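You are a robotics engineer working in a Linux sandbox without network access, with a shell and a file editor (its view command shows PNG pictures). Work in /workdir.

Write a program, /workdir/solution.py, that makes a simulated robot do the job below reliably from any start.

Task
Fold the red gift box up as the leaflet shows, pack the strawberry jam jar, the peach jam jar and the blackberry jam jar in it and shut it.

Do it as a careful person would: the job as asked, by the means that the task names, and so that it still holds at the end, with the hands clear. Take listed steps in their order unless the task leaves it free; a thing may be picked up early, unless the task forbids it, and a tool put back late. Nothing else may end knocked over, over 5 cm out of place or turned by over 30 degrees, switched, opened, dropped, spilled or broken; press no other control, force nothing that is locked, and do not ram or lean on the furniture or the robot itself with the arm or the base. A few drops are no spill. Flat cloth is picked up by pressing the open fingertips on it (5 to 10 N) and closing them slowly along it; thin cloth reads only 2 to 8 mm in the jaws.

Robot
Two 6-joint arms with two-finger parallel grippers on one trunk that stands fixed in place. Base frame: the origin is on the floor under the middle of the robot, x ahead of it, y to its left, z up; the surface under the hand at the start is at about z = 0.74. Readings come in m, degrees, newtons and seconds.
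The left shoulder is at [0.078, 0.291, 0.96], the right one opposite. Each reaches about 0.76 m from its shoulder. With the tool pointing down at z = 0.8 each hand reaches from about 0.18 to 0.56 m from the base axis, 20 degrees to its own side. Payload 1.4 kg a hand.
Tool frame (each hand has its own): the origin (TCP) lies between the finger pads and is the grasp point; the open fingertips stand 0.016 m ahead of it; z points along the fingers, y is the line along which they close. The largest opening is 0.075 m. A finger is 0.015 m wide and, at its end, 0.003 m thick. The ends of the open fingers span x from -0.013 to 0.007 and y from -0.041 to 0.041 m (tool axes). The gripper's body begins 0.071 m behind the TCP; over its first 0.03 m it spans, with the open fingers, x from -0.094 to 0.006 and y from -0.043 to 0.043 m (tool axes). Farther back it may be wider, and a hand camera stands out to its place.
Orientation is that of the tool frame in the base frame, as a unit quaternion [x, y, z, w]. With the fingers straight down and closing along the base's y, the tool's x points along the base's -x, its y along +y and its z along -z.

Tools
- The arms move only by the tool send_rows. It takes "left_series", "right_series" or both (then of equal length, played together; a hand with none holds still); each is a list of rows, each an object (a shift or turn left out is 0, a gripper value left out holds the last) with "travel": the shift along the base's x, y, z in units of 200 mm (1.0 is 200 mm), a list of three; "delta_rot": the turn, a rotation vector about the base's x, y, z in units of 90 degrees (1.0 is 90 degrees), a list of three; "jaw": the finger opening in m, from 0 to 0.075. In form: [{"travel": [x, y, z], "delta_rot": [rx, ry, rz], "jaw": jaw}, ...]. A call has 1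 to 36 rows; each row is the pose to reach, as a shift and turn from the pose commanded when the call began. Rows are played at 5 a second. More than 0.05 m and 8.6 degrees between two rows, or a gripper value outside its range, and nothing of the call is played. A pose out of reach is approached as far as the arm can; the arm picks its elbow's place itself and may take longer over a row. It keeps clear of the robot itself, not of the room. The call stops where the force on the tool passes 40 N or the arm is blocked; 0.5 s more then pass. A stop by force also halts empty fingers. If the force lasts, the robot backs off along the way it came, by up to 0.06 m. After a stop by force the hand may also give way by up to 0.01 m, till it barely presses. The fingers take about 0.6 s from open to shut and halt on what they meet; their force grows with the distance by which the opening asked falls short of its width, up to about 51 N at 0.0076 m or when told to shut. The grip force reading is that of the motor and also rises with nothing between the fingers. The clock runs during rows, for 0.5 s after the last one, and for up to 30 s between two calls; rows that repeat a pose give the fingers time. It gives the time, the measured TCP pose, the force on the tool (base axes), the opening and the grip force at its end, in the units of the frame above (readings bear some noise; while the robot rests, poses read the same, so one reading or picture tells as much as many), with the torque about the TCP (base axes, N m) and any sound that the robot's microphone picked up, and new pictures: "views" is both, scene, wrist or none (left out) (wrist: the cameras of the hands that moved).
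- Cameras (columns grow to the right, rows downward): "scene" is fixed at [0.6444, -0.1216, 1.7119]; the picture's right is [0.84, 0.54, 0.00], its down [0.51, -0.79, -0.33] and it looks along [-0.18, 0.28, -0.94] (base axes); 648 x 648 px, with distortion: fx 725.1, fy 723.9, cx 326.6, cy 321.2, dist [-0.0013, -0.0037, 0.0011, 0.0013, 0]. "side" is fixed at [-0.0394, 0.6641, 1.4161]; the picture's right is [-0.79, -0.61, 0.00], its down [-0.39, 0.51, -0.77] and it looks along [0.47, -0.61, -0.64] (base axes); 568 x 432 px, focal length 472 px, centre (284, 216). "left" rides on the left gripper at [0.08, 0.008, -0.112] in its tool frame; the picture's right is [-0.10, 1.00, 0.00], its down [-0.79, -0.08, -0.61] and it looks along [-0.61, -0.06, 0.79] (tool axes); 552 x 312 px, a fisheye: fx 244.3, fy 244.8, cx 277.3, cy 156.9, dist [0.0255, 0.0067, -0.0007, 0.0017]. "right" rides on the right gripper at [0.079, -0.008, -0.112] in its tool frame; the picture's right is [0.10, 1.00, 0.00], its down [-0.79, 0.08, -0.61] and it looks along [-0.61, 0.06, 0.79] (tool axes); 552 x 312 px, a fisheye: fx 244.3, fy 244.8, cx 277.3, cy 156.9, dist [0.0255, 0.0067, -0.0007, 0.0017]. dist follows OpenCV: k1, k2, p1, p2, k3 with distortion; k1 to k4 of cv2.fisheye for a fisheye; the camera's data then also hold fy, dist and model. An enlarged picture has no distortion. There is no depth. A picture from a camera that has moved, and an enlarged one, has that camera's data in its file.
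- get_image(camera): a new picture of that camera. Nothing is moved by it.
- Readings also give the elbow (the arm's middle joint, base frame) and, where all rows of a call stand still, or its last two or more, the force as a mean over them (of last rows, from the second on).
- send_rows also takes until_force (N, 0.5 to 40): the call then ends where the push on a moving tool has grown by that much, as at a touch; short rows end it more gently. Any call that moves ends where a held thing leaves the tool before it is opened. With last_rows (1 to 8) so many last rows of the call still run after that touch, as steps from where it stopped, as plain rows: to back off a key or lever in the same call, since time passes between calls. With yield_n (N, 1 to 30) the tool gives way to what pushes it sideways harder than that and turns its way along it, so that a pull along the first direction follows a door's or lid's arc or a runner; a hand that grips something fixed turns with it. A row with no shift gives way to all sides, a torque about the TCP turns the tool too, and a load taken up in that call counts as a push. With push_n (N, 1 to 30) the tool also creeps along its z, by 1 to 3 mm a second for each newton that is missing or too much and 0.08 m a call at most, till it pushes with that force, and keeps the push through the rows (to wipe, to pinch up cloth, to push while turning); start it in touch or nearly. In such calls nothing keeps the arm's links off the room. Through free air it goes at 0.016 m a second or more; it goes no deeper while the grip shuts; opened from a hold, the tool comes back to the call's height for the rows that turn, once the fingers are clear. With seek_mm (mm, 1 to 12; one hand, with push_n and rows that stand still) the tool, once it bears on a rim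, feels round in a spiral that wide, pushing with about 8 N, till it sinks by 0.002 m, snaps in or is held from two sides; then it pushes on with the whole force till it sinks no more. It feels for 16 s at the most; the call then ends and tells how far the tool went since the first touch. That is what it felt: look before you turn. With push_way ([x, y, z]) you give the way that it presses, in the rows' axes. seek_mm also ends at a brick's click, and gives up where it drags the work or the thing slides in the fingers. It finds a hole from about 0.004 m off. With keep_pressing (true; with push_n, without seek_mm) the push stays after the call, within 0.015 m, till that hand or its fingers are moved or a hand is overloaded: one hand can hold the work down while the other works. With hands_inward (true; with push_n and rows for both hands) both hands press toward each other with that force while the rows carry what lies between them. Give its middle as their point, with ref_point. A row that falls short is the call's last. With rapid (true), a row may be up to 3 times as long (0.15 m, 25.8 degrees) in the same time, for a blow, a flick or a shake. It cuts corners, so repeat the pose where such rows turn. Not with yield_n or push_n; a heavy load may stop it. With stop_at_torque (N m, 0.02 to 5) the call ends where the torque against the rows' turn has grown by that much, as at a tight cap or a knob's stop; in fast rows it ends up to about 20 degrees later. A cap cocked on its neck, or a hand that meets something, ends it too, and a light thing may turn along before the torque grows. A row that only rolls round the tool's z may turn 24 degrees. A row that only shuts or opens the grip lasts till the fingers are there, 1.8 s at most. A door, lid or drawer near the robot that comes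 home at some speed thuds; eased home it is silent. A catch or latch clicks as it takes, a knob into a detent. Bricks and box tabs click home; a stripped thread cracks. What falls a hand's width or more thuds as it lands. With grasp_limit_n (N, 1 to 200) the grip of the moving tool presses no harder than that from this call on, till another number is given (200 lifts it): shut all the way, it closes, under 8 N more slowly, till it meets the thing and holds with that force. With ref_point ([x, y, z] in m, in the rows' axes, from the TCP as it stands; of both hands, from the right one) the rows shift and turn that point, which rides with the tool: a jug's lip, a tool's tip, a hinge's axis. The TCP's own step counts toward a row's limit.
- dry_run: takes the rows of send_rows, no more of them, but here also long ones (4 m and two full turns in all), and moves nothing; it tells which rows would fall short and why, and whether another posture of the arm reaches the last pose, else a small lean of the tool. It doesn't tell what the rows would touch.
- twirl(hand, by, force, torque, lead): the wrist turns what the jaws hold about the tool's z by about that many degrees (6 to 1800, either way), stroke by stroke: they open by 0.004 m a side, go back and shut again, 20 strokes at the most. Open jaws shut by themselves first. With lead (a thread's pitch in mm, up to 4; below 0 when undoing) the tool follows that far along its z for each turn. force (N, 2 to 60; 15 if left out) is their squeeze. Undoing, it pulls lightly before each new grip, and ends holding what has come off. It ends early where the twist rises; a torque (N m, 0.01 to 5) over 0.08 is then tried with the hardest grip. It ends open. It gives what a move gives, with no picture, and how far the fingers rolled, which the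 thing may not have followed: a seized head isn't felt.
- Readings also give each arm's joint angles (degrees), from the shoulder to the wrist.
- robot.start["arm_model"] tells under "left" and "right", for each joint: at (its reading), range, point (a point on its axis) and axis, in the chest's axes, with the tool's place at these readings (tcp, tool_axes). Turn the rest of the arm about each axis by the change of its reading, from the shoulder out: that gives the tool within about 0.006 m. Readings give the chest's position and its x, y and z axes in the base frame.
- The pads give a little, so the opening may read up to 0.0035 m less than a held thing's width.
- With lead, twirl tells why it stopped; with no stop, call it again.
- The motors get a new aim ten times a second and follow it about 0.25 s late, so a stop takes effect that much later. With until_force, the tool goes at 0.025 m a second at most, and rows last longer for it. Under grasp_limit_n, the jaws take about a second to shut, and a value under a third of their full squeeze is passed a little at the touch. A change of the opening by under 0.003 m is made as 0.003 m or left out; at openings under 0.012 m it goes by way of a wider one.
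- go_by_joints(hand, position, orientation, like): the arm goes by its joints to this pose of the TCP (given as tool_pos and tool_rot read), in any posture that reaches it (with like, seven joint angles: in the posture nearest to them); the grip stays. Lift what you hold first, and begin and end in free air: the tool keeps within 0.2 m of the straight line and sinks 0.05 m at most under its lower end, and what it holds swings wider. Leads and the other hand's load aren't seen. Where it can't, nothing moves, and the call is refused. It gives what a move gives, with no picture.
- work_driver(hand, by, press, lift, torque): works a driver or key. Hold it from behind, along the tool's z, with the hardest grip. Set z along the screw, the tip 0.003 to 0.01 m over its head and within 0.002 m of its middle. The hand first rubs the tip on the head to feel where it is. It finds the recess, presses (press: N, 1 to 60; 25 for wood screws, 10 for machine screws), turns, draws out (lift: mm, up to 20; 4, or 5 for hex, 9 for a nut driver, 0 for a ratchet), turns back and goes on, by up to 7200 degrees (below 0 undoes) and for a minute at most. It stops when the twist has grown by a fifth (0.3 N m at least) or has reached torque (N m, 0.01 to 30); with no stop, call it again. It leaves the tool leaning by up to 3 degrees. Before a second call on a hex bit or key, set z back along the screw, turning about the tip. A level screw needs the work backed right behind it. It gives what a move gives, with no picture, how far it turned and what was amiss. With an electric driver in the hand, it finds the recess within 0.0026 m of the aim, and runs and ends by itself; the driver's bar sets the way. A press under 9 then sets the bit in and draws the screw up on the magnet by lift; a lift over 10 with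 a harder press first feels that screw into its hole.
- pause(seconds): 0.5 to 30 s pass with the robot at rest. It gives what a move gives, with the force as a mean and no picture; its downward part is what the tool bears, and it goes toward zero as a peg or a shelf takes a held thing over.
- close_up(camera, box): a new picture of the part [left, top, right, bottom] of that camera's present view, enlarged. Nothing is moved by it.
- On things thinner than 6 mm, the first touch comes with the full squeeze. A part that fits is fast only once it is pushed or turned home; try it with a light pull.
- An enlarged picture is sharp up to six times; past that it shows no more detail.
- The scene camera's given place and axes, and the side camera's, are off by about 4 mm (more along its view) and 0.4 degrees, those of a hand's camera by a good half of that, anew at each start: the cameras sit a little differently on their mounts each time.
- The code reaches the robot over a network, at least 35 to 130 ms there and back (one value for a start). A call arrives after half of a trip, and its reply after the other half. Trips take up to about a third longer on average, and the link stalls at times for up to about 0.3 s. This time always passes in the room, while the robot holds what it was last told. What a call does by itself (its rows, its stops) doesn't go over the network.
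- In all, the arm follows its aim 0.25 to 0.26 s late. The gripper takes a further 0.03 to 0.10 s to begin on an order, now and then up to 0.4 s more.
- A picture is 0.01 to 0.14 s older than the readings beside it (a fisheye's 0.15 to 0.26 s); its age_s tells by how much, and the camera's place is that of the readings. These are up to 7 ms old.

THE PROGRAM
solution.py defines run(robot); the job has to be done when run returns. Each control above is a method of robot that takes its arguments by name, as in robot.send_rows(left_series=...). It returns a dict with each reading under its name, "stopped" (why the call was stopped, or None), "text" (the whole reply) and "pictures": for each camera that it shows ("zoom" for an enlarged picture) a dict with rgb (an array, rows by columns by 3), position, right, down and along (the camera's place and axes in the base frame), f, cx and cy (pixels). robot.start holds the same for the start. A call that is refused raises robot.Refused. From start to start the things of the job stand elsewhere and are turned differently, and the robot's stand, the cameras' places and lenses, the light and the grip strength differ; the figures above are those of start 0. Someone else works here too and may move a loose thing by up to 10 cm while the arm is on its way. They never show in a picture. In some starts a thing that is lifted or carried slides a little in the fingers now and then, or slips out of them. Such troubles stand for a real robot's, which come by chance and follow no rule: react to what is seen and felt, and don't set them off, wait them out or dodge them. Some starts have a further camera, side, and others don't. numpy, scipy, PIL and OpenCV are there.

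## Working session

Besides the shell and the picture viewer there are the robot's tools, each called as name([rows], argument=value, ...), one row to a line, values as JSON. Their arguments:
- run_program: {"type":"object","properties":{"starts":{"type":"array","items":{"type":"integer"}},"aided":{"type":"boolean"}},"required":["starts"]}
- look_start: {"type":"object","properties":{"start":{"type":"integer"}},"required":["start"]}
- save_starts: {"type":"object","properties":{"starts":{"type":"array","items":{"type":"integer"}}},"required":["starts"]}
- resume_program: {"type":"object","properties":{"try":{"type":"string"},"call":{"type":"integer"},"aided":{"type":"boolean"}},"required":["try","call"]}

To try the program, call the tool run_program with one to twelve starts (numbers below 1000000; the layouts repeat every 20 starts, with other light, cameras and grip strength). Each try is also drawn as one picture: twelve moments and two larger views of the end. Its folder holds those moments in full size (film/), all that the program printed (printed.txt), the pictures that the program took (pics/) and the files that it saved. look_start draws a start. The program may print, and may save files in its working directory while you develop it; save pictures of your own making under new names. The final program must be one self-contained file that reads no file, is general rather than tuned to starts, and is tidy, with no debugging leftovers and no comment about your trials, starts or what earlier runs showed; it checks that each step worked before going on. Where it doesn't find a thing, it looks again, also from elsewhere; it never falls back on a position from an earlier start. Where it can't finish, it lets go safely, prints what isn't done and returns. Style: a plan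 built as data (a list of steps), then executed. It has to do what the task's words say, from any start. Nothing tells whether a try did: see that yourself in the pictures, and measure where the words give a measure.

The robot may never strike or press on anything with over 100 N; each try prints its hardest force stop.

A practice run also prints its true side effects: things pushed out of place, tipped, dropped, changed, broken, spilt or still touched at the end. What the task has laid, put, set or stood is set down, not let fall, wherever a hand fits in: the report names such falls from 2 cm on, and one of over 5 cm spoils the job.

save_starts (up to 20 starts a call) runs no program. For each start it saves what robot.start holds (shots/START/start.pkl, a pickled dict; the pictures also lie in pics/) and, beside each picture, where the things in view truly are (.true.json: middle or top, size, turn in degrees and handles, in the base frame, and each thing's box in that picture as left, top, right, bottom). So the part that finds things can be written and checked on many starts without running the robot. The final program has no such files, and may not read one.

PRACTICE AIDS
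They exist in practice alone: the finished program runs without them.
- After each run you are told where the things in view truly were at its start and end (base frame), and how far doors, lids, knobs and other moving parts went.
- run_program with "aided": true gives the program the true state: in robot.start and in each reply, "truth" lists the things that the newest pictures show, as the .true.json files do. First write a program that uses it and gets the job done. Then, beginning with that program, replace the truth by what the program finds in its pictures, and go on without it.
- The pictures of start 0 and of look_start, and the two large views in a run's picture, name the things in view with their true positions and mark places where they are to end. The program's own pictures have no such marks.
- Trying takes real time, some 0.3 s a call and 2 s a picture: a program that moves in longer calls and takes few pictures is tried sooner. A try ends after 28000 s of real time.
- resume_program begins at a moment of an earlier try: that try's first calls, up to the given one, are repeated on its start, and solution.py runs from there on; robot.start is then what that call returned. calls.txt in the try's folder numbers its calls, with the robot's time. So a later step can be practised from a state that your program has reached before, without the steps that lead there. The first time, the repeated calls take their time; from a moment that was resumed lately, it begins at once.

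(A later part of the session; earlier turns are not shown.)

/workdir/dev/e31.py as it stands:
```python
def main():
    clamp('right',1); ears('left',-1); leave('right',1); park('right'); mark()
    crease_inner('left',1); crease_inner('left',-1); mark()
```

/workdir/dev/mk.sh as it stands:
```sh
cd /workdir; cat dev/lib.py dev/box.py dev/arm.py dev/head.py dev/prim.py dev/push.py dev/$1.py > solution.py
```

resume_program(try="061_start10", call=146, aided=true)

```text
start 10: the program ran to its end; ended at 324 s after 6 calls; force stops 0; side effects: gift front is still touched; picture: runs/062_start10/film.png
truly, at the start (base frame, m): red gift box middle [0.349, 0.135, 0.741], turned -94.0 degrees; strawberry jam jar middle [0.284, -0.252, 0.761], turned -77.0 degrees; red gift box inside top [0.353, 0.135, 0.743], turned -94.0 degrees; peach jam jar middle [0.357, -0.235, 0.761], turned -77.0 degrees; blackberry jam jar middle [0.43, -0.218, 0.761], turned -77.0 degrees; tasting jar tray middle [0.357, -0.235, 0.746], turned -77.0 degrees; red gift box front wall middle [0.274, 0.14, 0.741], turned to 0.0 degrees (shut 90.0, open 0.0); red gift box right front ear middle [0.268, 0.033, 0.741], turned to -0.0 degrees (shut 90.0, open 0.0); red gift box right outer wall middle [0.341, 0.015, 0.741], turned to -0.0 degrees (shut 90.0, open 0.0); red gift box right inner wall middle [0.336, -0.049, 0.741], turned to -0.0 degrees (shut 90.0, open 0.0); red gift box back wall middle [0.425, 0.13, 0.741], turned to -0.0 degrees (shut 90.0, open 0.0); red gift box right wall top middle [0.338, -0.017, 0.741], turned to -0.0 degrees (shut 90.0, open 0.0); red gift box right back ear middle [0.415, 0.022, 0.741], turned to 0.0 degrees (shut 90.0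, open 0.0); red gift box left front ear middle [0.283, 0.247, 0.741], turned to -0.0 degrees (shut 90.0, open 0.0); red gift box left outer wall middle [0.358, 0.255, 0.741], turned to -0.0 degrees (shut 90.0, open 0.0); red gift box left back ear middle [0.43, 0.237, 0.741], turned to 0.0 degrees (shut 90.0, open 0.0)
truly, at the end (base frame, m): red gift box middle [0.387, 0.226, 0.741], turned -92.0 degrees; strawberry jam jar middle [0.284, -0.252, 0.761], turned -77.0 degrees; red gift box inside top [0.391, 0.226, 0.743], turned -92.0 degrees; peach jam jar middle [0.357, -0.235, 0.761], turned -77.0 degrees; blackberry jam jar middle [0.43, -0.218, 0.761], turned -77.0 degrees; red gift box right front ear middle [0.357, 0.14, 0.769], turned to 91.5 degrees (shut 90.0, open 0.0); red gift box front wall middle [0.34, 0.227, 0.77], turned to 88.7 degrees (shut 90.0, open 0.0); red gift box right outer wall middle [0.383, 0.106, 0.742], turned to 0.5 degrees (shut 90.0, open 0.0); red gift box right back ear middle [0.425, 0.137, 0.775], turned to 91.5 degrees (shut 90.0, open 0.0); red gift box right wall top middle [0.382, 0.073, 0.742], turned to -0.0 degrees (shut 90.0, open 0.0); red gift box back wall middle [0.447, 0.224, 0.768], turned to 63.3 degrees (shut 90.0, open 0.0); red gift box left front ear middle [0.343, 0.335, 0.769], turned to -1.1 degrees (shut 90.0, open 0.0); red gift box right inner wall middle [0.381, 0.042, 0.742], turned to -0.0 degrees (shut 90.0, open 0.0); red gift box right lid wing middle [0.475, 0.122, 0.834], turned to 0.7 degrees (shut 90.0, open 0.0); red gift box left inner wall middle [0.393, 0.409, 0.742], turned to 0.0 degrees (shut 90.0, open 0.0); red gift box left wall top middle [0.392, 0.378, 0.742], turned to -0.0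 degrees (shut 90.0, open 0.0)
truly, parts that move: red gift box front wall turns from 90 (shut) to 0 (open) degrees: 0 at the start, 0 to 89.1 on the way, 88.7 at the end; red gift box right front ear turns from 90 (shut) to 0 (open) degrees: -0 at the start, -1.1 to 172 on the way, 91.5 at the end; red gift box right outer wall turns from 90 (shut) to 0 (open) degrees: -0 at the start, -0 to 0.5 on the way, 0.5 at the end; red gift box right inner wall turns from 90 (shut) to 0 (open) degrees: -0 at the start, -0 to -0 on the way, -0 at the end; red gift box back wall turns from 90 (shut) to 0 (open) degrees: -0 at the start, -0 to 79.5 on the way, 63.3 at the end; red gift box right wall top turns from 90 (shut) to 0 (open) degrees: -0 at the start, -0 to -0 on the way, -0 at the end; red gift box right back ear turns from 90 (shut) to 0 (open) degrees: 0 at the start, -1.3 to 172 on the way, 91.5 at the end; red gift box left front ear turns from 90 (shut) to 0 (open) degrees: -0 at the start, -1.1 to -0 on the way, -1.1 at the end
straddle r(54,-55,32) F(6,-1,2) g30.0 back=62.4 box -2,1,-1,1,0 
clamped r(53,-50,32) F(3,-2,8) g2.6 front=88.7 back=63.3 box -1,8,-1,1,0 
  check left {'joints': (2, 0), 'arms': (163, 0), 'mount': (213, 3)}
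IK miss left 0.01963020293586578 [-26.7775  83.8597  20.399   88.      35.3804 -31.9954]
ABORT
```

```bash
cd /workdir; sed -i "s/clamp('right',1); ears/clamp('right',1,(0.365,0.22,-75)); ears/" dev/e31.py; sh dev/mk.sh e31; python3 dev/dry.py 313.5
```

```text
dry ok, calls 37
  check left {'joints': (31, 3), 'arms': (180, 3), 'mount': (131, 3)}
check tight before report 6 {'leftmount': -6}
  check left {'joints': (28, 3), 'arms': (110, 3), 'mount': (1, 0)}
check tight before report 7 {'leftmount': -28, 'leftshoulder': -3}
check tight before report 7 {'leftmount': -5}
check tight before report 15 {'leftmount': -8}
check tight before report 15 {'leftmount': -8}
check tight before report 15 {'leftmount': -10}
check tight before report 16 {'leftmount': -10}
check tight before report 16 {'leftmount': -10}
check tight before report 17 {'leftmount': -8}
```

```bash
cd /workdir; sed -i "s/(0.365,0.22,-75)/(0.39,0.22,-81)/" dev/e31.py; sh dev/mk.sh e31; python3 dev/dry.py 313.5
```

```text
dry ok, calls 37
  check left {'joints': (28, 0), 'arms': (180, 3), 'mount': (178, 3)}
  check left {'joints': (40, 3), 'arms': (111, 3), 'mount': (51, 0)}
check tight before report 7 {'leftmount': -1}
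```

resume_program(try="061_start10", call=146, aided=true)

```text
start 10: the program ran to its end; ended at 434 s after 52 calls; force stops 0; side effects: none; picture: runs/063_start10/film.png
truly, at the start (base frame, m): red gift box middle [0.349, 0.135, 0.741], turned -94.0 degrees; strawberry jam jar middle [0.284, -0.252, 0.761], turned -77.0 degrees; red gift box inside top [0.353, 0.135, 0.743], turned -94.0 degrees; peach jam jar middle [0.357, -0.235, 0.761], turned -77.0 degrees; blackberry jam jar middle [0.43, -0.218, 0.761], turned -77.0 degrees; tasting jar tray middle [0.357, -0.235, 0.746], turned -77.0 degrees; red gift box front wall middle [0.274, 0.14, 0.741], turned to 0.0 degrees (shut 90.0, open 0.0); red gift box right front ear middle [0.268, 0.033, 0.741], turned to -0.0 degrees (shut 90.0, open 0.0); red gift box right outer wall middle [0.341, 0.015, 0.741], turned to -0.0 degrees (shut 90.0, open 0.0); red gift box right inner wall middle [0.336, -0.049, 0.741], turned to -0.0 degrees (shut 90.0, open 0.0); red gift box back wall middle [0.425, 0.13, 0.741], turned to -0.0 degrees (shut 90.0, open 0.0); red gift box right wall top middle [0.338, -0.017, 0.741], turned to -0.0 degrees (shut 90.0, open 0.0); red gift box right back ear middle [0.415, 0.022, 0.741], turned to 0.0 degrees (shut 90.0, open 0.0); red gift box left front ear middle [0.283, 0.247, 0.741], turned to -0.0 degrees (shut 90.0, open 0.0); red gift box left outer wall middle [0.358, 0.255, 0.741], turned to -0.0 degrees (shut 90.0, open 0.0); red gift box left back ear middle [0.43, 0.237, 0.741], turned to 0.0 degrees (shut 90.0, open 0.0)
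truly, at the end (base frame, m): red gift box middle [0.431, 0.213, 0.741], turned -90.0 degrees; strawberry jam jar middle [0.284, -0.252, 0.761], turned -77.0 degrees; red gift box inside top [0.435, 0.213, 0.743], turned -90.0 degrees; peach jam jar middle [0.357, -0.235, 0.761], turned -77.0 degrees; blackberry jam jar middle [0.43, -0.218, 0.761], turned -77.0 degrees; red gift box left inner wall middle [0.432, 0.394, 0.753], turned to 22.1 degrees (shut 90.0, open 0.0); red gift box left lid wing middle [0.524, 0.313, 0.833], turned to -0.6 degrees (shut 90.0, open 0.0); red gift box left front ear middle [0.379, 0.318, 0.77], turned to 24.9 degrees (shut 90.0, open 0.0); red gift box left wall top middle [0.432, 0.365, 0.742], turned to 1.2 degrees (shut 90.0, open 0.0); red gift box left back ear middle [0.472, 0.299, 0.775], turned to 91.9 degrees (shut 90.0, open 0.0); red gift box left outer wall middle [0.431, 0.333, 0.742], turned to 0.0 degrees (shut 90.0, open 0.0); red gift box lid middle [0.523, 0.212, 0.834], turned to -0.3 degrees (shut 90.0, open 0.0); red gift box tuck flap middle [0.546, 0.212, 0.899], turned to 19.0 degrees (shut 90.0, open 0.0); red gift box front wall middle [0.37, 0.213, 0.766], turned to 60.2 degrees (shut 90.0, open 0.0); red gift box back wall middle [0.49, 0.212, 0.768], turned to 63.8 degrees (shut 90.0, open 0.0); red gift box right front ear middle [0.388, 0.126, 0.775], turned to 92.0 degrees (shut 90.0, open 0.0)
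truly, parts that move: red gift box front wall turns from 90 (shut) to 0 (open) degrees: 0 at the start, 0 to 88.8 on the way, 60.2 at the end; red gift box right front ear turns from 90 (shut) to 0 (open) degrees: -0 at the start, -0 to 163.3 on the way, 92 at the end; red gift box right outer wall turns from 90 (shut) to 0 (open) degrees: -0 at the start, -0.1 to 0.4 on the way, -0 at the end; red gift box right inner wall turns from 90 (shut) to 0 (open) degrees: -0 at the start, -0.2 to -0 on the way, -0 at the end; red gift box back wall turns from 90 (shut) to 0 (open) degrees: -0 at the start, -0 to 86.6 on the way, 63.8 at the end; red gift box right wall top turns from 90 (shut) to 0 (open) degrees: -0 at the start, -0 to 0.8 on the way, 0 at the end; red gift box right back ear turns from 90 (shut) to 0 (open) degrees: 0 at the start, 0 to 91.5 on the way, 80.4 at the end; red gift box left front ear turns from 90 (shut) to 0 (open) degrees: -0 at the start, -1.1 to 31.3 on the way, 24.9 at the end
straddle r(54,-55,31) F(6,-1,2) g30.0 back=62.4 box -2,1,-1,1,0 
pinched r(53,-48,35) F(5,-4,0) g2.6 front=87.3 back=63.1 box -2,8,-1,3,1 
carried r(54,-47,33) F(-0,0,3) g2.6 front=88.1 back=63.8 box -2,6,-1,2,0 
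clamped r(54,-48,32) F(1,0,8) g2.6 box -2,6,-1,1,0 
  check left {'joints': (25, 0), 'arms': (183, 3), 'mount': (186, 3)}
a95 l(-97,35,34) F(-4,2,-2) g0.0 back=86.6 ear_bL=73.1 box -0,-1,1,1,0 
a170 l(-60,58,25) F(-1,-5,4) g0.0 back=48.4 ear_bL=172.0 box -0,-1,1,1,0 
out l(-132,0,88) F(1,-0,-3) g0.0 ear_bL=91.8 box -0,-1,1,1,0 
  check left {'joints': (43, 3), 'arms': (113, 3), 'mount': (62, 0)}
a95 l(-99,-47,23) F(-5,-7,3) g0.0 front=88.4 back=61.1 ear_fL=31.3 box 5,5,-3,1,0 
a170 l(-74,-68,22) F(-4,3,-1) g0.0 ear_fL=25.1 box 10,7,-3,1,0 
out l(-141,-28,86) F(2,-4,0) g0.0 front=87.1 box 12,16,-4,1,0 
unclamped r(84,-52,80) F(-4,4,-1) g29.7 front=75.3 ear_fR=88.1 box 1,-1,-0,1,0 
MARK  clock 370.9
press l(147,-5,6) F(-3,-2,18) g71.9 back=63.8 lid=-0.1 ear_bR=82.7 box 6,8,-4,1,0 
squeeze l(150,-4,5) F(-3,-2,18) g64.4 topR=0.8 box 9,7,-4,2,0 
roll52 S0.0 l(132,-9,-17) F(2,2,10) g0.0 front=61.2 ear_fR=163.3 topR=0.3 box 11,6,-5,2,0 
up l(180,4,132) F(-5,-4,-1) g74.9 front=60.1 back=65.2 ear_fR=92.3 ear_bR=80.4 box 7,13,-7,1,0 
press l(-154,-4,4) F(1,-1,20) g71.9 wingL=-0.6 box 0,0,-0,1,0 
squeeze l(-154,-4,4) F(0,-2,18) g59.1 topL=-0.5 innerL=0.6 box -6,1,-0,2,0 
roll52 S10.0 l(-156,-1,10) F(-1,-5,20) g41.6 back=64.8 ear_bL=101.3 topL=1.5 innerL=53.2 box -5,2,-0,2,0 
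up l(-182,-3,132) F(3,-3,-1) g74.9 back=63.8 ear_bL=91.9 innerL=22.1 box -5,4,2,1,0 
MARK  clock 434.0
```

```bash
cd /workdir; wc -l dev/*.py; ls runs | tail -5
```

```text
   93 dev/arm.py
   50 dev/box.py
   45 dev/dry.py
   38 dev/e1.py
   16 dev/e10.py
   14 dev/e11.py
   20 dev/e12.py
   20 dev/e13.py
   21 dev/e14.py
   16 dev/e15.py
   16 dev/e16.py
   17 dev/e17.py
    6 dev/e18.py
   14 dev/e19.py
   18 dev/e2.py
   15 dev/e20.py
    1 dev/e21.py
    9 dev/e22.py
   11 dev/e23.py
   11 dev/e24.py
   13 dev/e25.py
    2 dev/e26.py
    2 dev/e27.py
    2 dev/e28.py
    2 dev/e29.py
   25 dev/e3.py
    3 dev/e30.py
    3 dev/e31.py
   19 dev/e4.py
   23 dev/e5.py
   16 dev/e6.py
   15 dev/e7.py
    6 dev/e8.py
   18 dev/e9.py
   64 dev/head.py
  120 dev/lib.py
   17 dev/mont.py
  151 dev/prim.py
   48 dev/push.py
 1000 total
059_start10
060_start10
061_start10
062_start10
063_start10
```

```bash
cd /workdir; cat dev/lib.py dev/box.py dev/arm.py
```

```text
import numpy as np, cv2, pickle
from scipy.spatial.transform import Rotation as Rot
from scipy.optimize import least_squares
np.set_printoptions(precision=4,suppress=True,linewidth=200)
TABLE=0.74
def unit(v):
    v=np.asarray(v,float); return v/np.linalg.norm(v)
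def rot(axis,deg):
    a=np.radians(deg); x,y,z=axis
    K=np.array([[0,-z,y],[z,0,-x],[-y,x,0.]])
    return np.eye(3)+np.sin(a)*K+(1-np.cos(a))*K@K
def pose(R=np.eye(3),p=(0,0,0)):
    T=np.eye(4); T[:3,:3]=R; T[:3,3]=p; return T
def apply(T,X):
    return np.asarray(X,float)@T[:3,:3].T+T[:3,3]
inv=np.linalg.inv
def rvec(R): return Rot.from_matrix(R).as_rotvec()
def rmat(v): return Rot.from_rotvec(v).as_matrix()
class Chain:
    def __init__(s,start,side):
        m=start['arm_model'][side]; k=[0,1,3,4,5,6]
        C=np.array(start['chest axes']).T; c=np.array(start['chest position'])
        s.q0=np.array(m['at'])[k]; s.lim=np.array(m['range'])[k]
        s.pt=np.array(m['point'])[k]@C.T+c; s.ax=np.array([unit(C@a) for a in np.array(m['axis'])[k]])
        s.T0=pose(Rot.from_matrix(C@np.array(m['tool_axes']).T).as_matrix(),C@m['tcp']+c)
    def fk(s,q,full=False):
        R=np.eye(3); p=np.zeros(3); P=[];A=[]
        for pt,ax,d in zip(s.pt,s.ax,q-s.q0):
            P.append(R@pt+p); A.append(R@ax)
            Q=rot(ax,d); p=p+R@(pt-Q@pt); R=R@Q
        T=pose(R,p)@s.T0
        return (T,np.array(P),np.array(A)) if full else T
    def jac(s,q):
        T,P,A=s.fk(q,True)
        return T,np.vstack([np.cross(A,T[:3,3]-P).T,A.T])
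    def ik(s,G,q=None,n=40):
        q=np.array(s.q0 if q is None else q,float)
        W=np.array([1,1,1,.2,.2,.2])
        for _ in range(n):
            T,J=s.jac(q); e=np.r_[G[:3,3]-T[:3,3],rvec(G[:3,:3]@T[:3,:3].T)]*W
            if np.linalg.norm(e)<2e-5: break
            J=J*W[:,None]; d=np.degrees(np.linalg.solve(J.T@J+1e-5*np.eye(6),J.T@e))
            q=np.clip(q+d*min(1,25/max(abs(d))),s.lim[:,0],s.lim[:,1])
        return q,np.linalg.norm(e)
    def posture(s,G):
        """closed-form joint angles for a tool pose; None out of reach"""
        up=np.array([0,0,1.]); r0=np.cross(s.ax[1],up); r0*=np.sign(r0@(s.pt[3]-s.pt[0])); n0=np.cross(up,r0); z0=s.T0[:3,2]
        W0=s.pt[5]+s.ax[5]*((s.pt[4]-s.pt[5])@s.ax[5]); W=apply(G@inv(s.T0),W0); z=G[:3,2]
        plane=lambda v,r:complex(v@r,-v[2])
        r=unit((W-s.pt[0])*[1,1,0]); n=np.cross(up,r)
        a,b,w=(plane(v,r0) for v in (s.pt[2]-s.pt[1],s.pt[3]-s.pt[2],W0-s.pt[3]))
        hand=plane(z,r)/abs(plane(z,r))*abs(w); D=plane(W-s.pt[0],r)-plane(s.pt[1]-s.pt[0],r0)-hand
        k=(abs(a)**2+abs(D)**2-abs(b)**2)/(2*abs(a)*abs(D))
        if abs(k)>=1: return None
        A=D/abs(D)*abs(a)*np.exp(-1j*np.arccos(k)); t=np.angle([A/a,(D-A)/b,hand/w])
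        d=np.degrees([np.arctan2(r@n0,r@r0),t[0],t[1]-t[0],t[2]-t[1],np.arcsin(z0@n0)-np.arcsin(np.clip(z@n,-1,1)),0])
        sign=np.sign((s.ax*[up,n0,n0,n0,np.cross(W0-s.pt[3],n0)*-1,z0]).sum(1)); d*=sign
        X=s.fk(s.q0+d)[:3,:3].T@G[:3,:3]; d[5]=sign[5]*np.degrees(np.arctan2(X[1,0],X[0,0]))
        mid=s.lim.mean(1); return (s.q0+d-mid+180)%360-180+mid
    def margin(s,q): return -99 if q is None else min((q-s.lim[:,0]).min(),(s.lim[:,1]-q).min())
def tool(z,x):
    z=unit(z); x=unit(np.asarray(x,float)-z*(z@x)); return np.c_[x,np.cross(z,x),z]
def readT(r,side): return pose(Rot.from_quat(r[side+'_tool_rot']).as_matrix(),r[side+'_tool_pos'])
def readq(r,side): return np.array(r[side+'_joint angles'])[[0,1,3,4,5,6]]
def camT(p): return pose(Rot.from_matrix(np.c_[p['right'],p['down'],p['along']]).as_matrix(),p['position'])
def project(p,X,T=None):
    T=camT(p) if T is None else T
    d=(np.atleast_2d(X)-T[:3,3])@T[:3,:3]; k=p.get('dist')
    if p.get('model')=='fisheye':
        r=np.hypot(d[:,0],d[:,1])+1e-12; t=np.arctan2(r,d[:,2]); t2=t*t
        xy=d[:,:2]*(t*(1+t2*(k[0]+t2*(k[1]+t2*(k[2]+t2*k[3]))))/r)[:,None]
    else:
        xy=d[:,:2]/np.maximum(d[:,2:],1e-3)
        if k is not None:
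            x,y=xy.T; r2=np.minimum(x*x+y*y,2); g=1+r2*(k[0]+r2*k[1])
            xy=np.c_[x*g+2*k[2]*x*y+k[3]*(r2+2*x*x),y*g+k[2]*(r2+2*y*y)+2*k[3]*x*y]
    return xy*[p['f'],p.get('fy',p['f'])]+[p['cx'],p['cy']]
HALF=np.array([(0,245.2),(52.4,245.2),(61.3,243.6),(68.3,238.8),(73,231.8),(74.6,223),(74.6,194.6),(80,194.4),(80,187.2),(127.9,170.2),(127.9,145.2),(120,134.5),(112,125.5),(103.5,117.8),(95.5,112.2),(87,108.6),(80,107.2),(80,104.7),(87.6,104.6),(87.8,102.2),(104.6,101.1),(129.4,86.5),(129.4,53.9),(125.4,49.8),(88,49.8),(88,47),(90.7,46.8),(96,47.8),(149.3,47.8),(149.3,43.7),(155.7,43.7),(211,40.7),(211,10),(214,8.2),(214,-8.2),(211,-10),(211,-40.7),(155.7,-43.7),(149.3,-43.7),(149.3,-47.8),(96,-47.8),(90.7,-46.8),(88,-47),(88,-49.8),(125.4,-49.8),(129.4,-53.9),(129.4,-86.5),(104.6,-101.1),(87.8,-102.2),(87.6,-104.2),(11,-104.2),(9.3,-99),(5.4,-95),(0,-93.4)])/1000
OUT=np.vstack([HALF,(HALF*[-1,1])[-2:0:-1]])
def boxT(truth):
    b=[t for t in truth if t['name']=='red gift box'][0]
    return pose(rot((0,0,1),b['yaw']),[b['centre'][0],b['centre'][1],TABLE])
def angles(truth):
    return {t['name'][13:]:t['now'] for t in truth if 'now' in t}
def between(A,B,t):
    return pose(rmat(t*rvec(B[:3,:3]@A[:3,:3].T))@A[:3,:3],A[:3,3]+t*(B[:3,3]-A[:3,3]))
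def steps(A,B,v=0.03,w=7):
    n=int(np.ceil(max(np.linalg.norm(B[:3,3]-A[:3,3])/v,np.degrees(np.linalg.norm(rvec(B[:3,:3]@A[:3,:3].T)))/w,1e-6)))
    return [between(A,B,(i+1)/n) for i in range(n)]
def row(C,T,jaw=None):
    r={'travel':list((T[:3,3]-C[:3,3])/0.2),'delta_rot':list(rvec(T[:3,:3]@C[:3,:3].T)/(np.pi/2))}
    if jaw is not None: r['jaw']=float(jaw)
    return r
def strip(r): return {k:v for k,v in r.items() if k!='pictures'}
def outline_samples(step=0.004,z=0.0012):
    P=[];D=[]
    for a,b in zip(OUT,np.roll(OUT,-1,0)):
        L=np.linalg.norm(b-a)
        if L<0.007: continue
        n=max(1,int((L-0.003)/step))
        for t in (np.arange(n)+0.5)/n:
            X=a+(b-a)*(0.0015+t*(L-0.003))/L
            if 0.044<abs(X[1])<0.052 and 0.085<abs(X[0])<0.131: continue
            P.append([*X,z]); D.append([*(b-a)/L,0])
    return np.array(P),np.array(D)
def twist(x): return pose(rmat(x[3:6]),x[:3])
def gauss_newton(f,x,scale,prior,n=5,x0=0):
    x=np.array(x,float); prior=np.asarray(prior,float)
    for _ in range(n):
        r=f(x); J=np.array([(f(x+d)-r)/1e-5 for d in np.eye(len(x))*1e-5]).T
        w=1/(1+(r/scale)**2)/scale**2
        H=J.T@(J*w[:,None])+np.diag(prior**-2)
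        x=x-np.linalg.solve(H,J.T@(w*r)+(x-x0)/prior**2)
    return x,f(x),inv(H)
def gravity(T,P,A):
    c=np.array([(P[1]+P[2])/2,(P[2]+P[3])/2,(P[3]+P[4])/2,P[5],apply(T,[-0.035,0,-0.11])]); m=np.array([1.47,0.98,0.47,0.4,0.7])*9.81
    out=np.zeros(6)
    for j in range(1,6):
        s=(m[j-1:,None]*(c[j-1:]-P[j])).sum(0); out[j]=A[j][1]*s[0]-A[j][0]*s[1]
    return out
def both(half): return half+[(-x,y) for x,y in half[::-1] if x]
def ends(half): return half+[(x,-y) for x,y in half[::-1]]
EAR=[(87.4,49.8),(125.4,49.8),(129.4,53.9),(129.4,86.5),(104.6,101.1),(87.4,102.2)]
# name: parent, a point of the crease, its axis, outline in the flat blank (mm)
PANELS={'base':(None,(0,0),(1,0),both([(90.7,-46.6),(90.7,46.6)])),
 'front':('base',(0,-46.6),(-1,0),both([(0,-93.4),(5.4,-95),(9.3,-99),(11,-104.2),(87.5,-104.2),(87.5,-46.6)])),
 'back':('base',(0,46.6),(1,0),both([(87.5,46.6),(87.5,104.4)])),
 'lid':('back',(0,104.4),(1,0),both([(80,104.4),(80,194.6)])),
 'tuck':('lid',(0,194.6),(1,0),both([(74.6,194.6),(74.6,223),(73,231.8),(68.3,238.8),(61.3,243.6),(52.4,245.2)]))}
for e,s in (('L',-1),('R',1)):
    for n,parent,x,outline in (('ear_f','front',87.4,[(x,-y) for x,y in EAR]),('ear_b','back',87.4,EAR),
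        ('wing','lid',79.4,[(79.4,107.2),(87,108.6),(95.5,112.2),(103.5,117.8),(112,125.5),(120,134.5),(127.9,145.2),(127.9,170.2),(79.4,187.3)]),
        ('outer','base',90.7,ends([(90.7,46.8),(96,47.8),(149.2,47.8)])),('top','outer'+e,149.2,ends([(149.2,43.7),(155.7,43.7)])),
        ('inner','top'+e,155.7,ends([(155.7,43.7),(211,40.7),(211,10),(214,8.2)]))):
        PANELS[n+e]=(parent,(s*x,0),(0,-s),[(s*a,b) for a,b in outline])
def frames(ang,B=np.eye(4)):
    F={}
    for n,(parent,p,ax,_) in PANELS.items():
        R=rot((*ax,0),ang.get(n,0)); p=np.array([*p,1.5])/1000
        F[n]=F.get(parent,B)@pose(R,p-R@p)
    return F
def polygon(n): return np.array([(*p,1.5) for p in PANELS[n][3]])/1000
TN={'front wall':'front','back wall':'back','lid':'lid','tuck flap':'tuck'}
for e,w in (('L','left'),('R','right')):
    TN.update({f'{w} front ear':'ear_f'+e,f'{w} back ear':'ear_b'+e,f'{w} lid wing':'wing'+e,f'{w} outer wall':'outer'+e,f'{w} wall top':'top'+e,f'{w} inner wall':'inner'+e})
def line(*pts,step=6):
    return np.vstack([np.linspace(a,b,int(np.linalg.norm(np.subtract(b,a))/step)+2) for a,b in zip(pts,pts[1:])])
def hand_points(gap):
    g=gap*500; P=[]
    for s in (-1,1):
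        for prof in ([(16,0),(-15,0),(-32,2),(-50,4),(-68,4)],[(16,2.5),(-10,7),(-32,18),(-50,27),(-68,27)]):
            back=[-6,-38 if prof[1][0]==-15 else -32,-55,-94,-94]
            for t in np.linspace(0,1,7):
                P.append(line(*[(6+t*(b-6),s*(g+w),z) for (z,w),b in zip(prof,back)]))
    for z in (-64,-86): P.append(line((6,44,z),(6,-44,z),(-94,-44,z),(-94,44,z),(6,44,z)))
    k=max(44,65-g)
    for z in (-68,-86): P.append(line((-5,k,z),(-5,-k,z),(-85,-k,z),(-85,k,z),(-5,k,z)))
    for a in np.arange(0,6.28,0.5): P.append(line((-44+29*np.cos(a),29*np.sin(a),-86),(-44+29*np.cos(a),29*np.sin(a),-200),step=12))
    P.append(line((-15,0,-123),(75,0,-123)))
    P.append(np.array([(85+x,y,-121+z) for x,z in ((15,0),(-15,0),(0,15),(0,-15)) for y in (-19,0,19)]))
    return np.vstack(P)/1000
def clearance(X,ang,B,skip=()):
    out={'table':(X[:,2]-TABLE).min()}
    for n,T in frames(ang,B).items():
        if n in skip: continue
        Y=apply(inv(T),X); poly=polygon(n)[:,:2]; a=poly; d=np.roll(poly,-1,0)-a; v=Y[:,None,:2]-a
        t=np.clip((v*d).sum(2)/(d*d).sum(1),0,1); e=np.linalg.norm(v-t[...,None]*d,axis=2).min(1)
        inside=(((v[...,1]>0)!=(v[...,1]>d[:,1]))&(v[...,0]<d[:,0]*v[...,1]/np.where(d[:,1]==0,1e-9,d[:,1]))).sum(1)%2==1
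        out[n]=np.hypot(np.where(inside,0,e),Y[:,2]-0.0015).min()-0.0015
    return out
PRIOR=np.r_[[.008]*3,[.02]*3,[.035]*6,np.radians([.08,.1,.8,.8,.8]),np.radians([.15]*6),[.002]*3,[.015]*3]
KP=np.array([80,80,80,10,10,10.])
TIP=np.array([0,0,0.016]); FREE=np.zeros(6)
class Arm:
    def __init__(s,start,side):
        s.side=side; s.ch=Chain(start,side); s.cal=np.zeros(len(PRIOR)); s.cmd=readT(start,side); s.q=readq(start,side); s.dir=np.zeros(6)
        s.mount=inv(s.cmd)@camT(start['pictures'][side]); s.jaw=0.075; s.W=FREE; s.goal=s.q.copy(); s.bias=np.zeros(6)
    def true(s,q,d=None,cal=None,W=FREE):
        c=s.cal if cal is None else cal; d=s.dir if d is None else d
        g=gravity(*s.ch.fk(q,True))-[0,8,5,0,0,0]
        if W.any(): g=g-s.ch.jac(q)[1].T@W
        T=s.ch.fk(q+np.degrees(c[6:12]+np.r_[0,c[12:17]*g[1:]]+c[17:23]*d))
        o=pose(p=s.ch.pt[0])
        return o@twist(c[:6])@inv(o)@T@twist(c[23:29])
    def solve(s,G,q,d=None,W=FREE):
        for _ in range(3):
            q,e=s.ch.ik(G@inv(s.true(q,d,W=W))@s.ch.fk(q),q)
        return q,e
    def band(s,q,tau=0):
        g=abs(gravity(*s.ch.fk(q,True))-tau)
        return np.array([.35,.1,.1,.43,.54,.68])+g*[0,.125,.185,.78,.9,.7]
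    def command(s,q,d,W):
        tau=s.ch.jac(q)[1].T@W
        return s.ch.fk(q+d*s.band(q,tau)+s.bias+np.degrees(tau/KP))
    def plan(s,poses):
        q=s.goal; d=s.dir.copy(); out=[]
        for G,W in poses:
            n,e=s.solve(G,q,d,W)
            if e>1e-3: print('IK miss',s.side,e,n); raise SystemError('ik')
            d=np.clip(d+(n-q)/0.12,-1,1); q=n
            out.append((s.command(q,d,W),q,d,W))
        return out
    def update(s,r):
        s.q=s.ch.ik(readT(r,s.side),readq(r,s.side),4)[0]
    @property
    def T(s): return s.true(s.q,W=s.W)
    @property
    def aim(s): return s.true(s.goal,W=s.W)
def at(tip,R,pt=TIP): return pose(R,np.asarray(tip)-R@pt)
def lean(toward,tilt,cam):
    h=unit([toward[0],toward[1],0]); Q=rot(np.cross(h,(0,0,1)),tilt)
    return Q@tool((0,0,-1),[cam[0],cam[1],0])
class Ctl:
    def __init__(s,robot,start):
        s.moved=[]; s.robot=robot; s.arm={h:Arm(start,h) for h in ('left','right')}; s.last=robot.start
    def travel(s,h,G,jaw={},**kw):
        a=s.arm[h]; q=a.ch.posture(G); assert a.ch.margin(q)>0,q
        q=a.solve(G,q)[0]; n=int(abs(q-a.goal).max()/5)+1; a.bias=np.zeros(6)
        return s.move({h:[a.true(a.goal+(q-a.goal)*(i+1)/n) for i in range(n-1)]+[G]},jaw,v=0.04,w=7.5,**kw)
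    def servo(s,h,n=5,tol=0.0008):
        a=s.arm[h]
        for k in range(n):
            e=a.goal-a.q; D=inv(a.aim)@a.T
            if np.linalg.norm(apply(D,TIP)-TIP)<tol and np.linalg.norm(rvec(D[:3,:3]))<tol/0.12: break
            off=abs(e)>0.06; same=e*a.dir>0
            a.bias=np.clip(a.bias+e*(off&same),-1,1); a.dir=np.where(off,np.sign(e),a.dir)
            s.play({h:[(a.command(a.goal,a.dir,a.W),a.goal,a.dir,a.W)]*2})
    def move(s,paths,jaw={},v=0.02,w=5,settle=2,**kw):
        P={}
        for h,path in paths.items():
            a=s.arm[h]; T=a.aim; seq=[]; W0=a.W
            for G in path:
                G,W=G if isinstance(G,tuple) else (G,FREE)
                S=steps(T,G,v,w); S+=[G]*(int(np.linalg.norm((W-W0)[:3])/2.5)-len(S))
                seq+=[(X,W0+(W-W0)*(i+1)/len(S)) for i,X in enumerate(S)]; T=G; W0=W
            P[h]=seq
        n=max(map(len,P.values()))+settle
        P={h:s.arm[h].plan(seq+[seq[-1]]*(n-len(seq))) for h,seq in P.items()}
        for h in jaw: s.arm[h].jaw=jaw[h]
        return s.play(P,**kw)
    def play(s,P,**kw):
        rows={h:[] for h in P}; C={h:s.arm[h].cmd for h in P}
        for now in zip(*P.values()):
            k=max(len(steps(C[h],x[0],0.045,8)) for h,x in zip(P,now))
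            for h,x in zip(P,now):
                rows[h]+=[(between(C[h],x[0],(j+1)/k),*x[1:]) for j in range(k)]; C[h]=x[0]
        P=rows; n=len(P[h])
        for i in range(0,n,36):
            r=s.robot.send_rows(**{h+'_series':[row(s.arm[h].cmd,T,s.arm[h].jaw) for T,*_ in P[h][i:i+36]] for h in P},**kw)
            for h in P:
                a=s.arm[h]; a.cmd,a.goal,a.dir,a.W=P[h][i:i+36][-1]
            for a in s.arm.values(): a.update(r)
            odd=[k for k in r if 'out of reach' in k]
            for k in r:
                if not k.startswith(('left_','right_','chest','arm_m','left joints','right joints')) and k not in ('stopped','text','clock','pictures','truth'): print('   KEY',k,str(r[k])[:150])
            if r['stopped'] and 'left the tool' in r['stopped']:
                print('(left the tool)')
                for h in P: s.arm[h].cmd=readT(r,h)
                k=i+int(r['stopped'].split('row ')[1].split()[0].strip(':'))-1
                return s.play({h:P[h][min(k,n-1):] for h in P},**kw)
            if r['stopped'] or odd: print('ODD',r['stopped'],[r[k] for k in odd]); raise SystemError('odd')
        s.last=r; s.moved=list(P)
        return r
```

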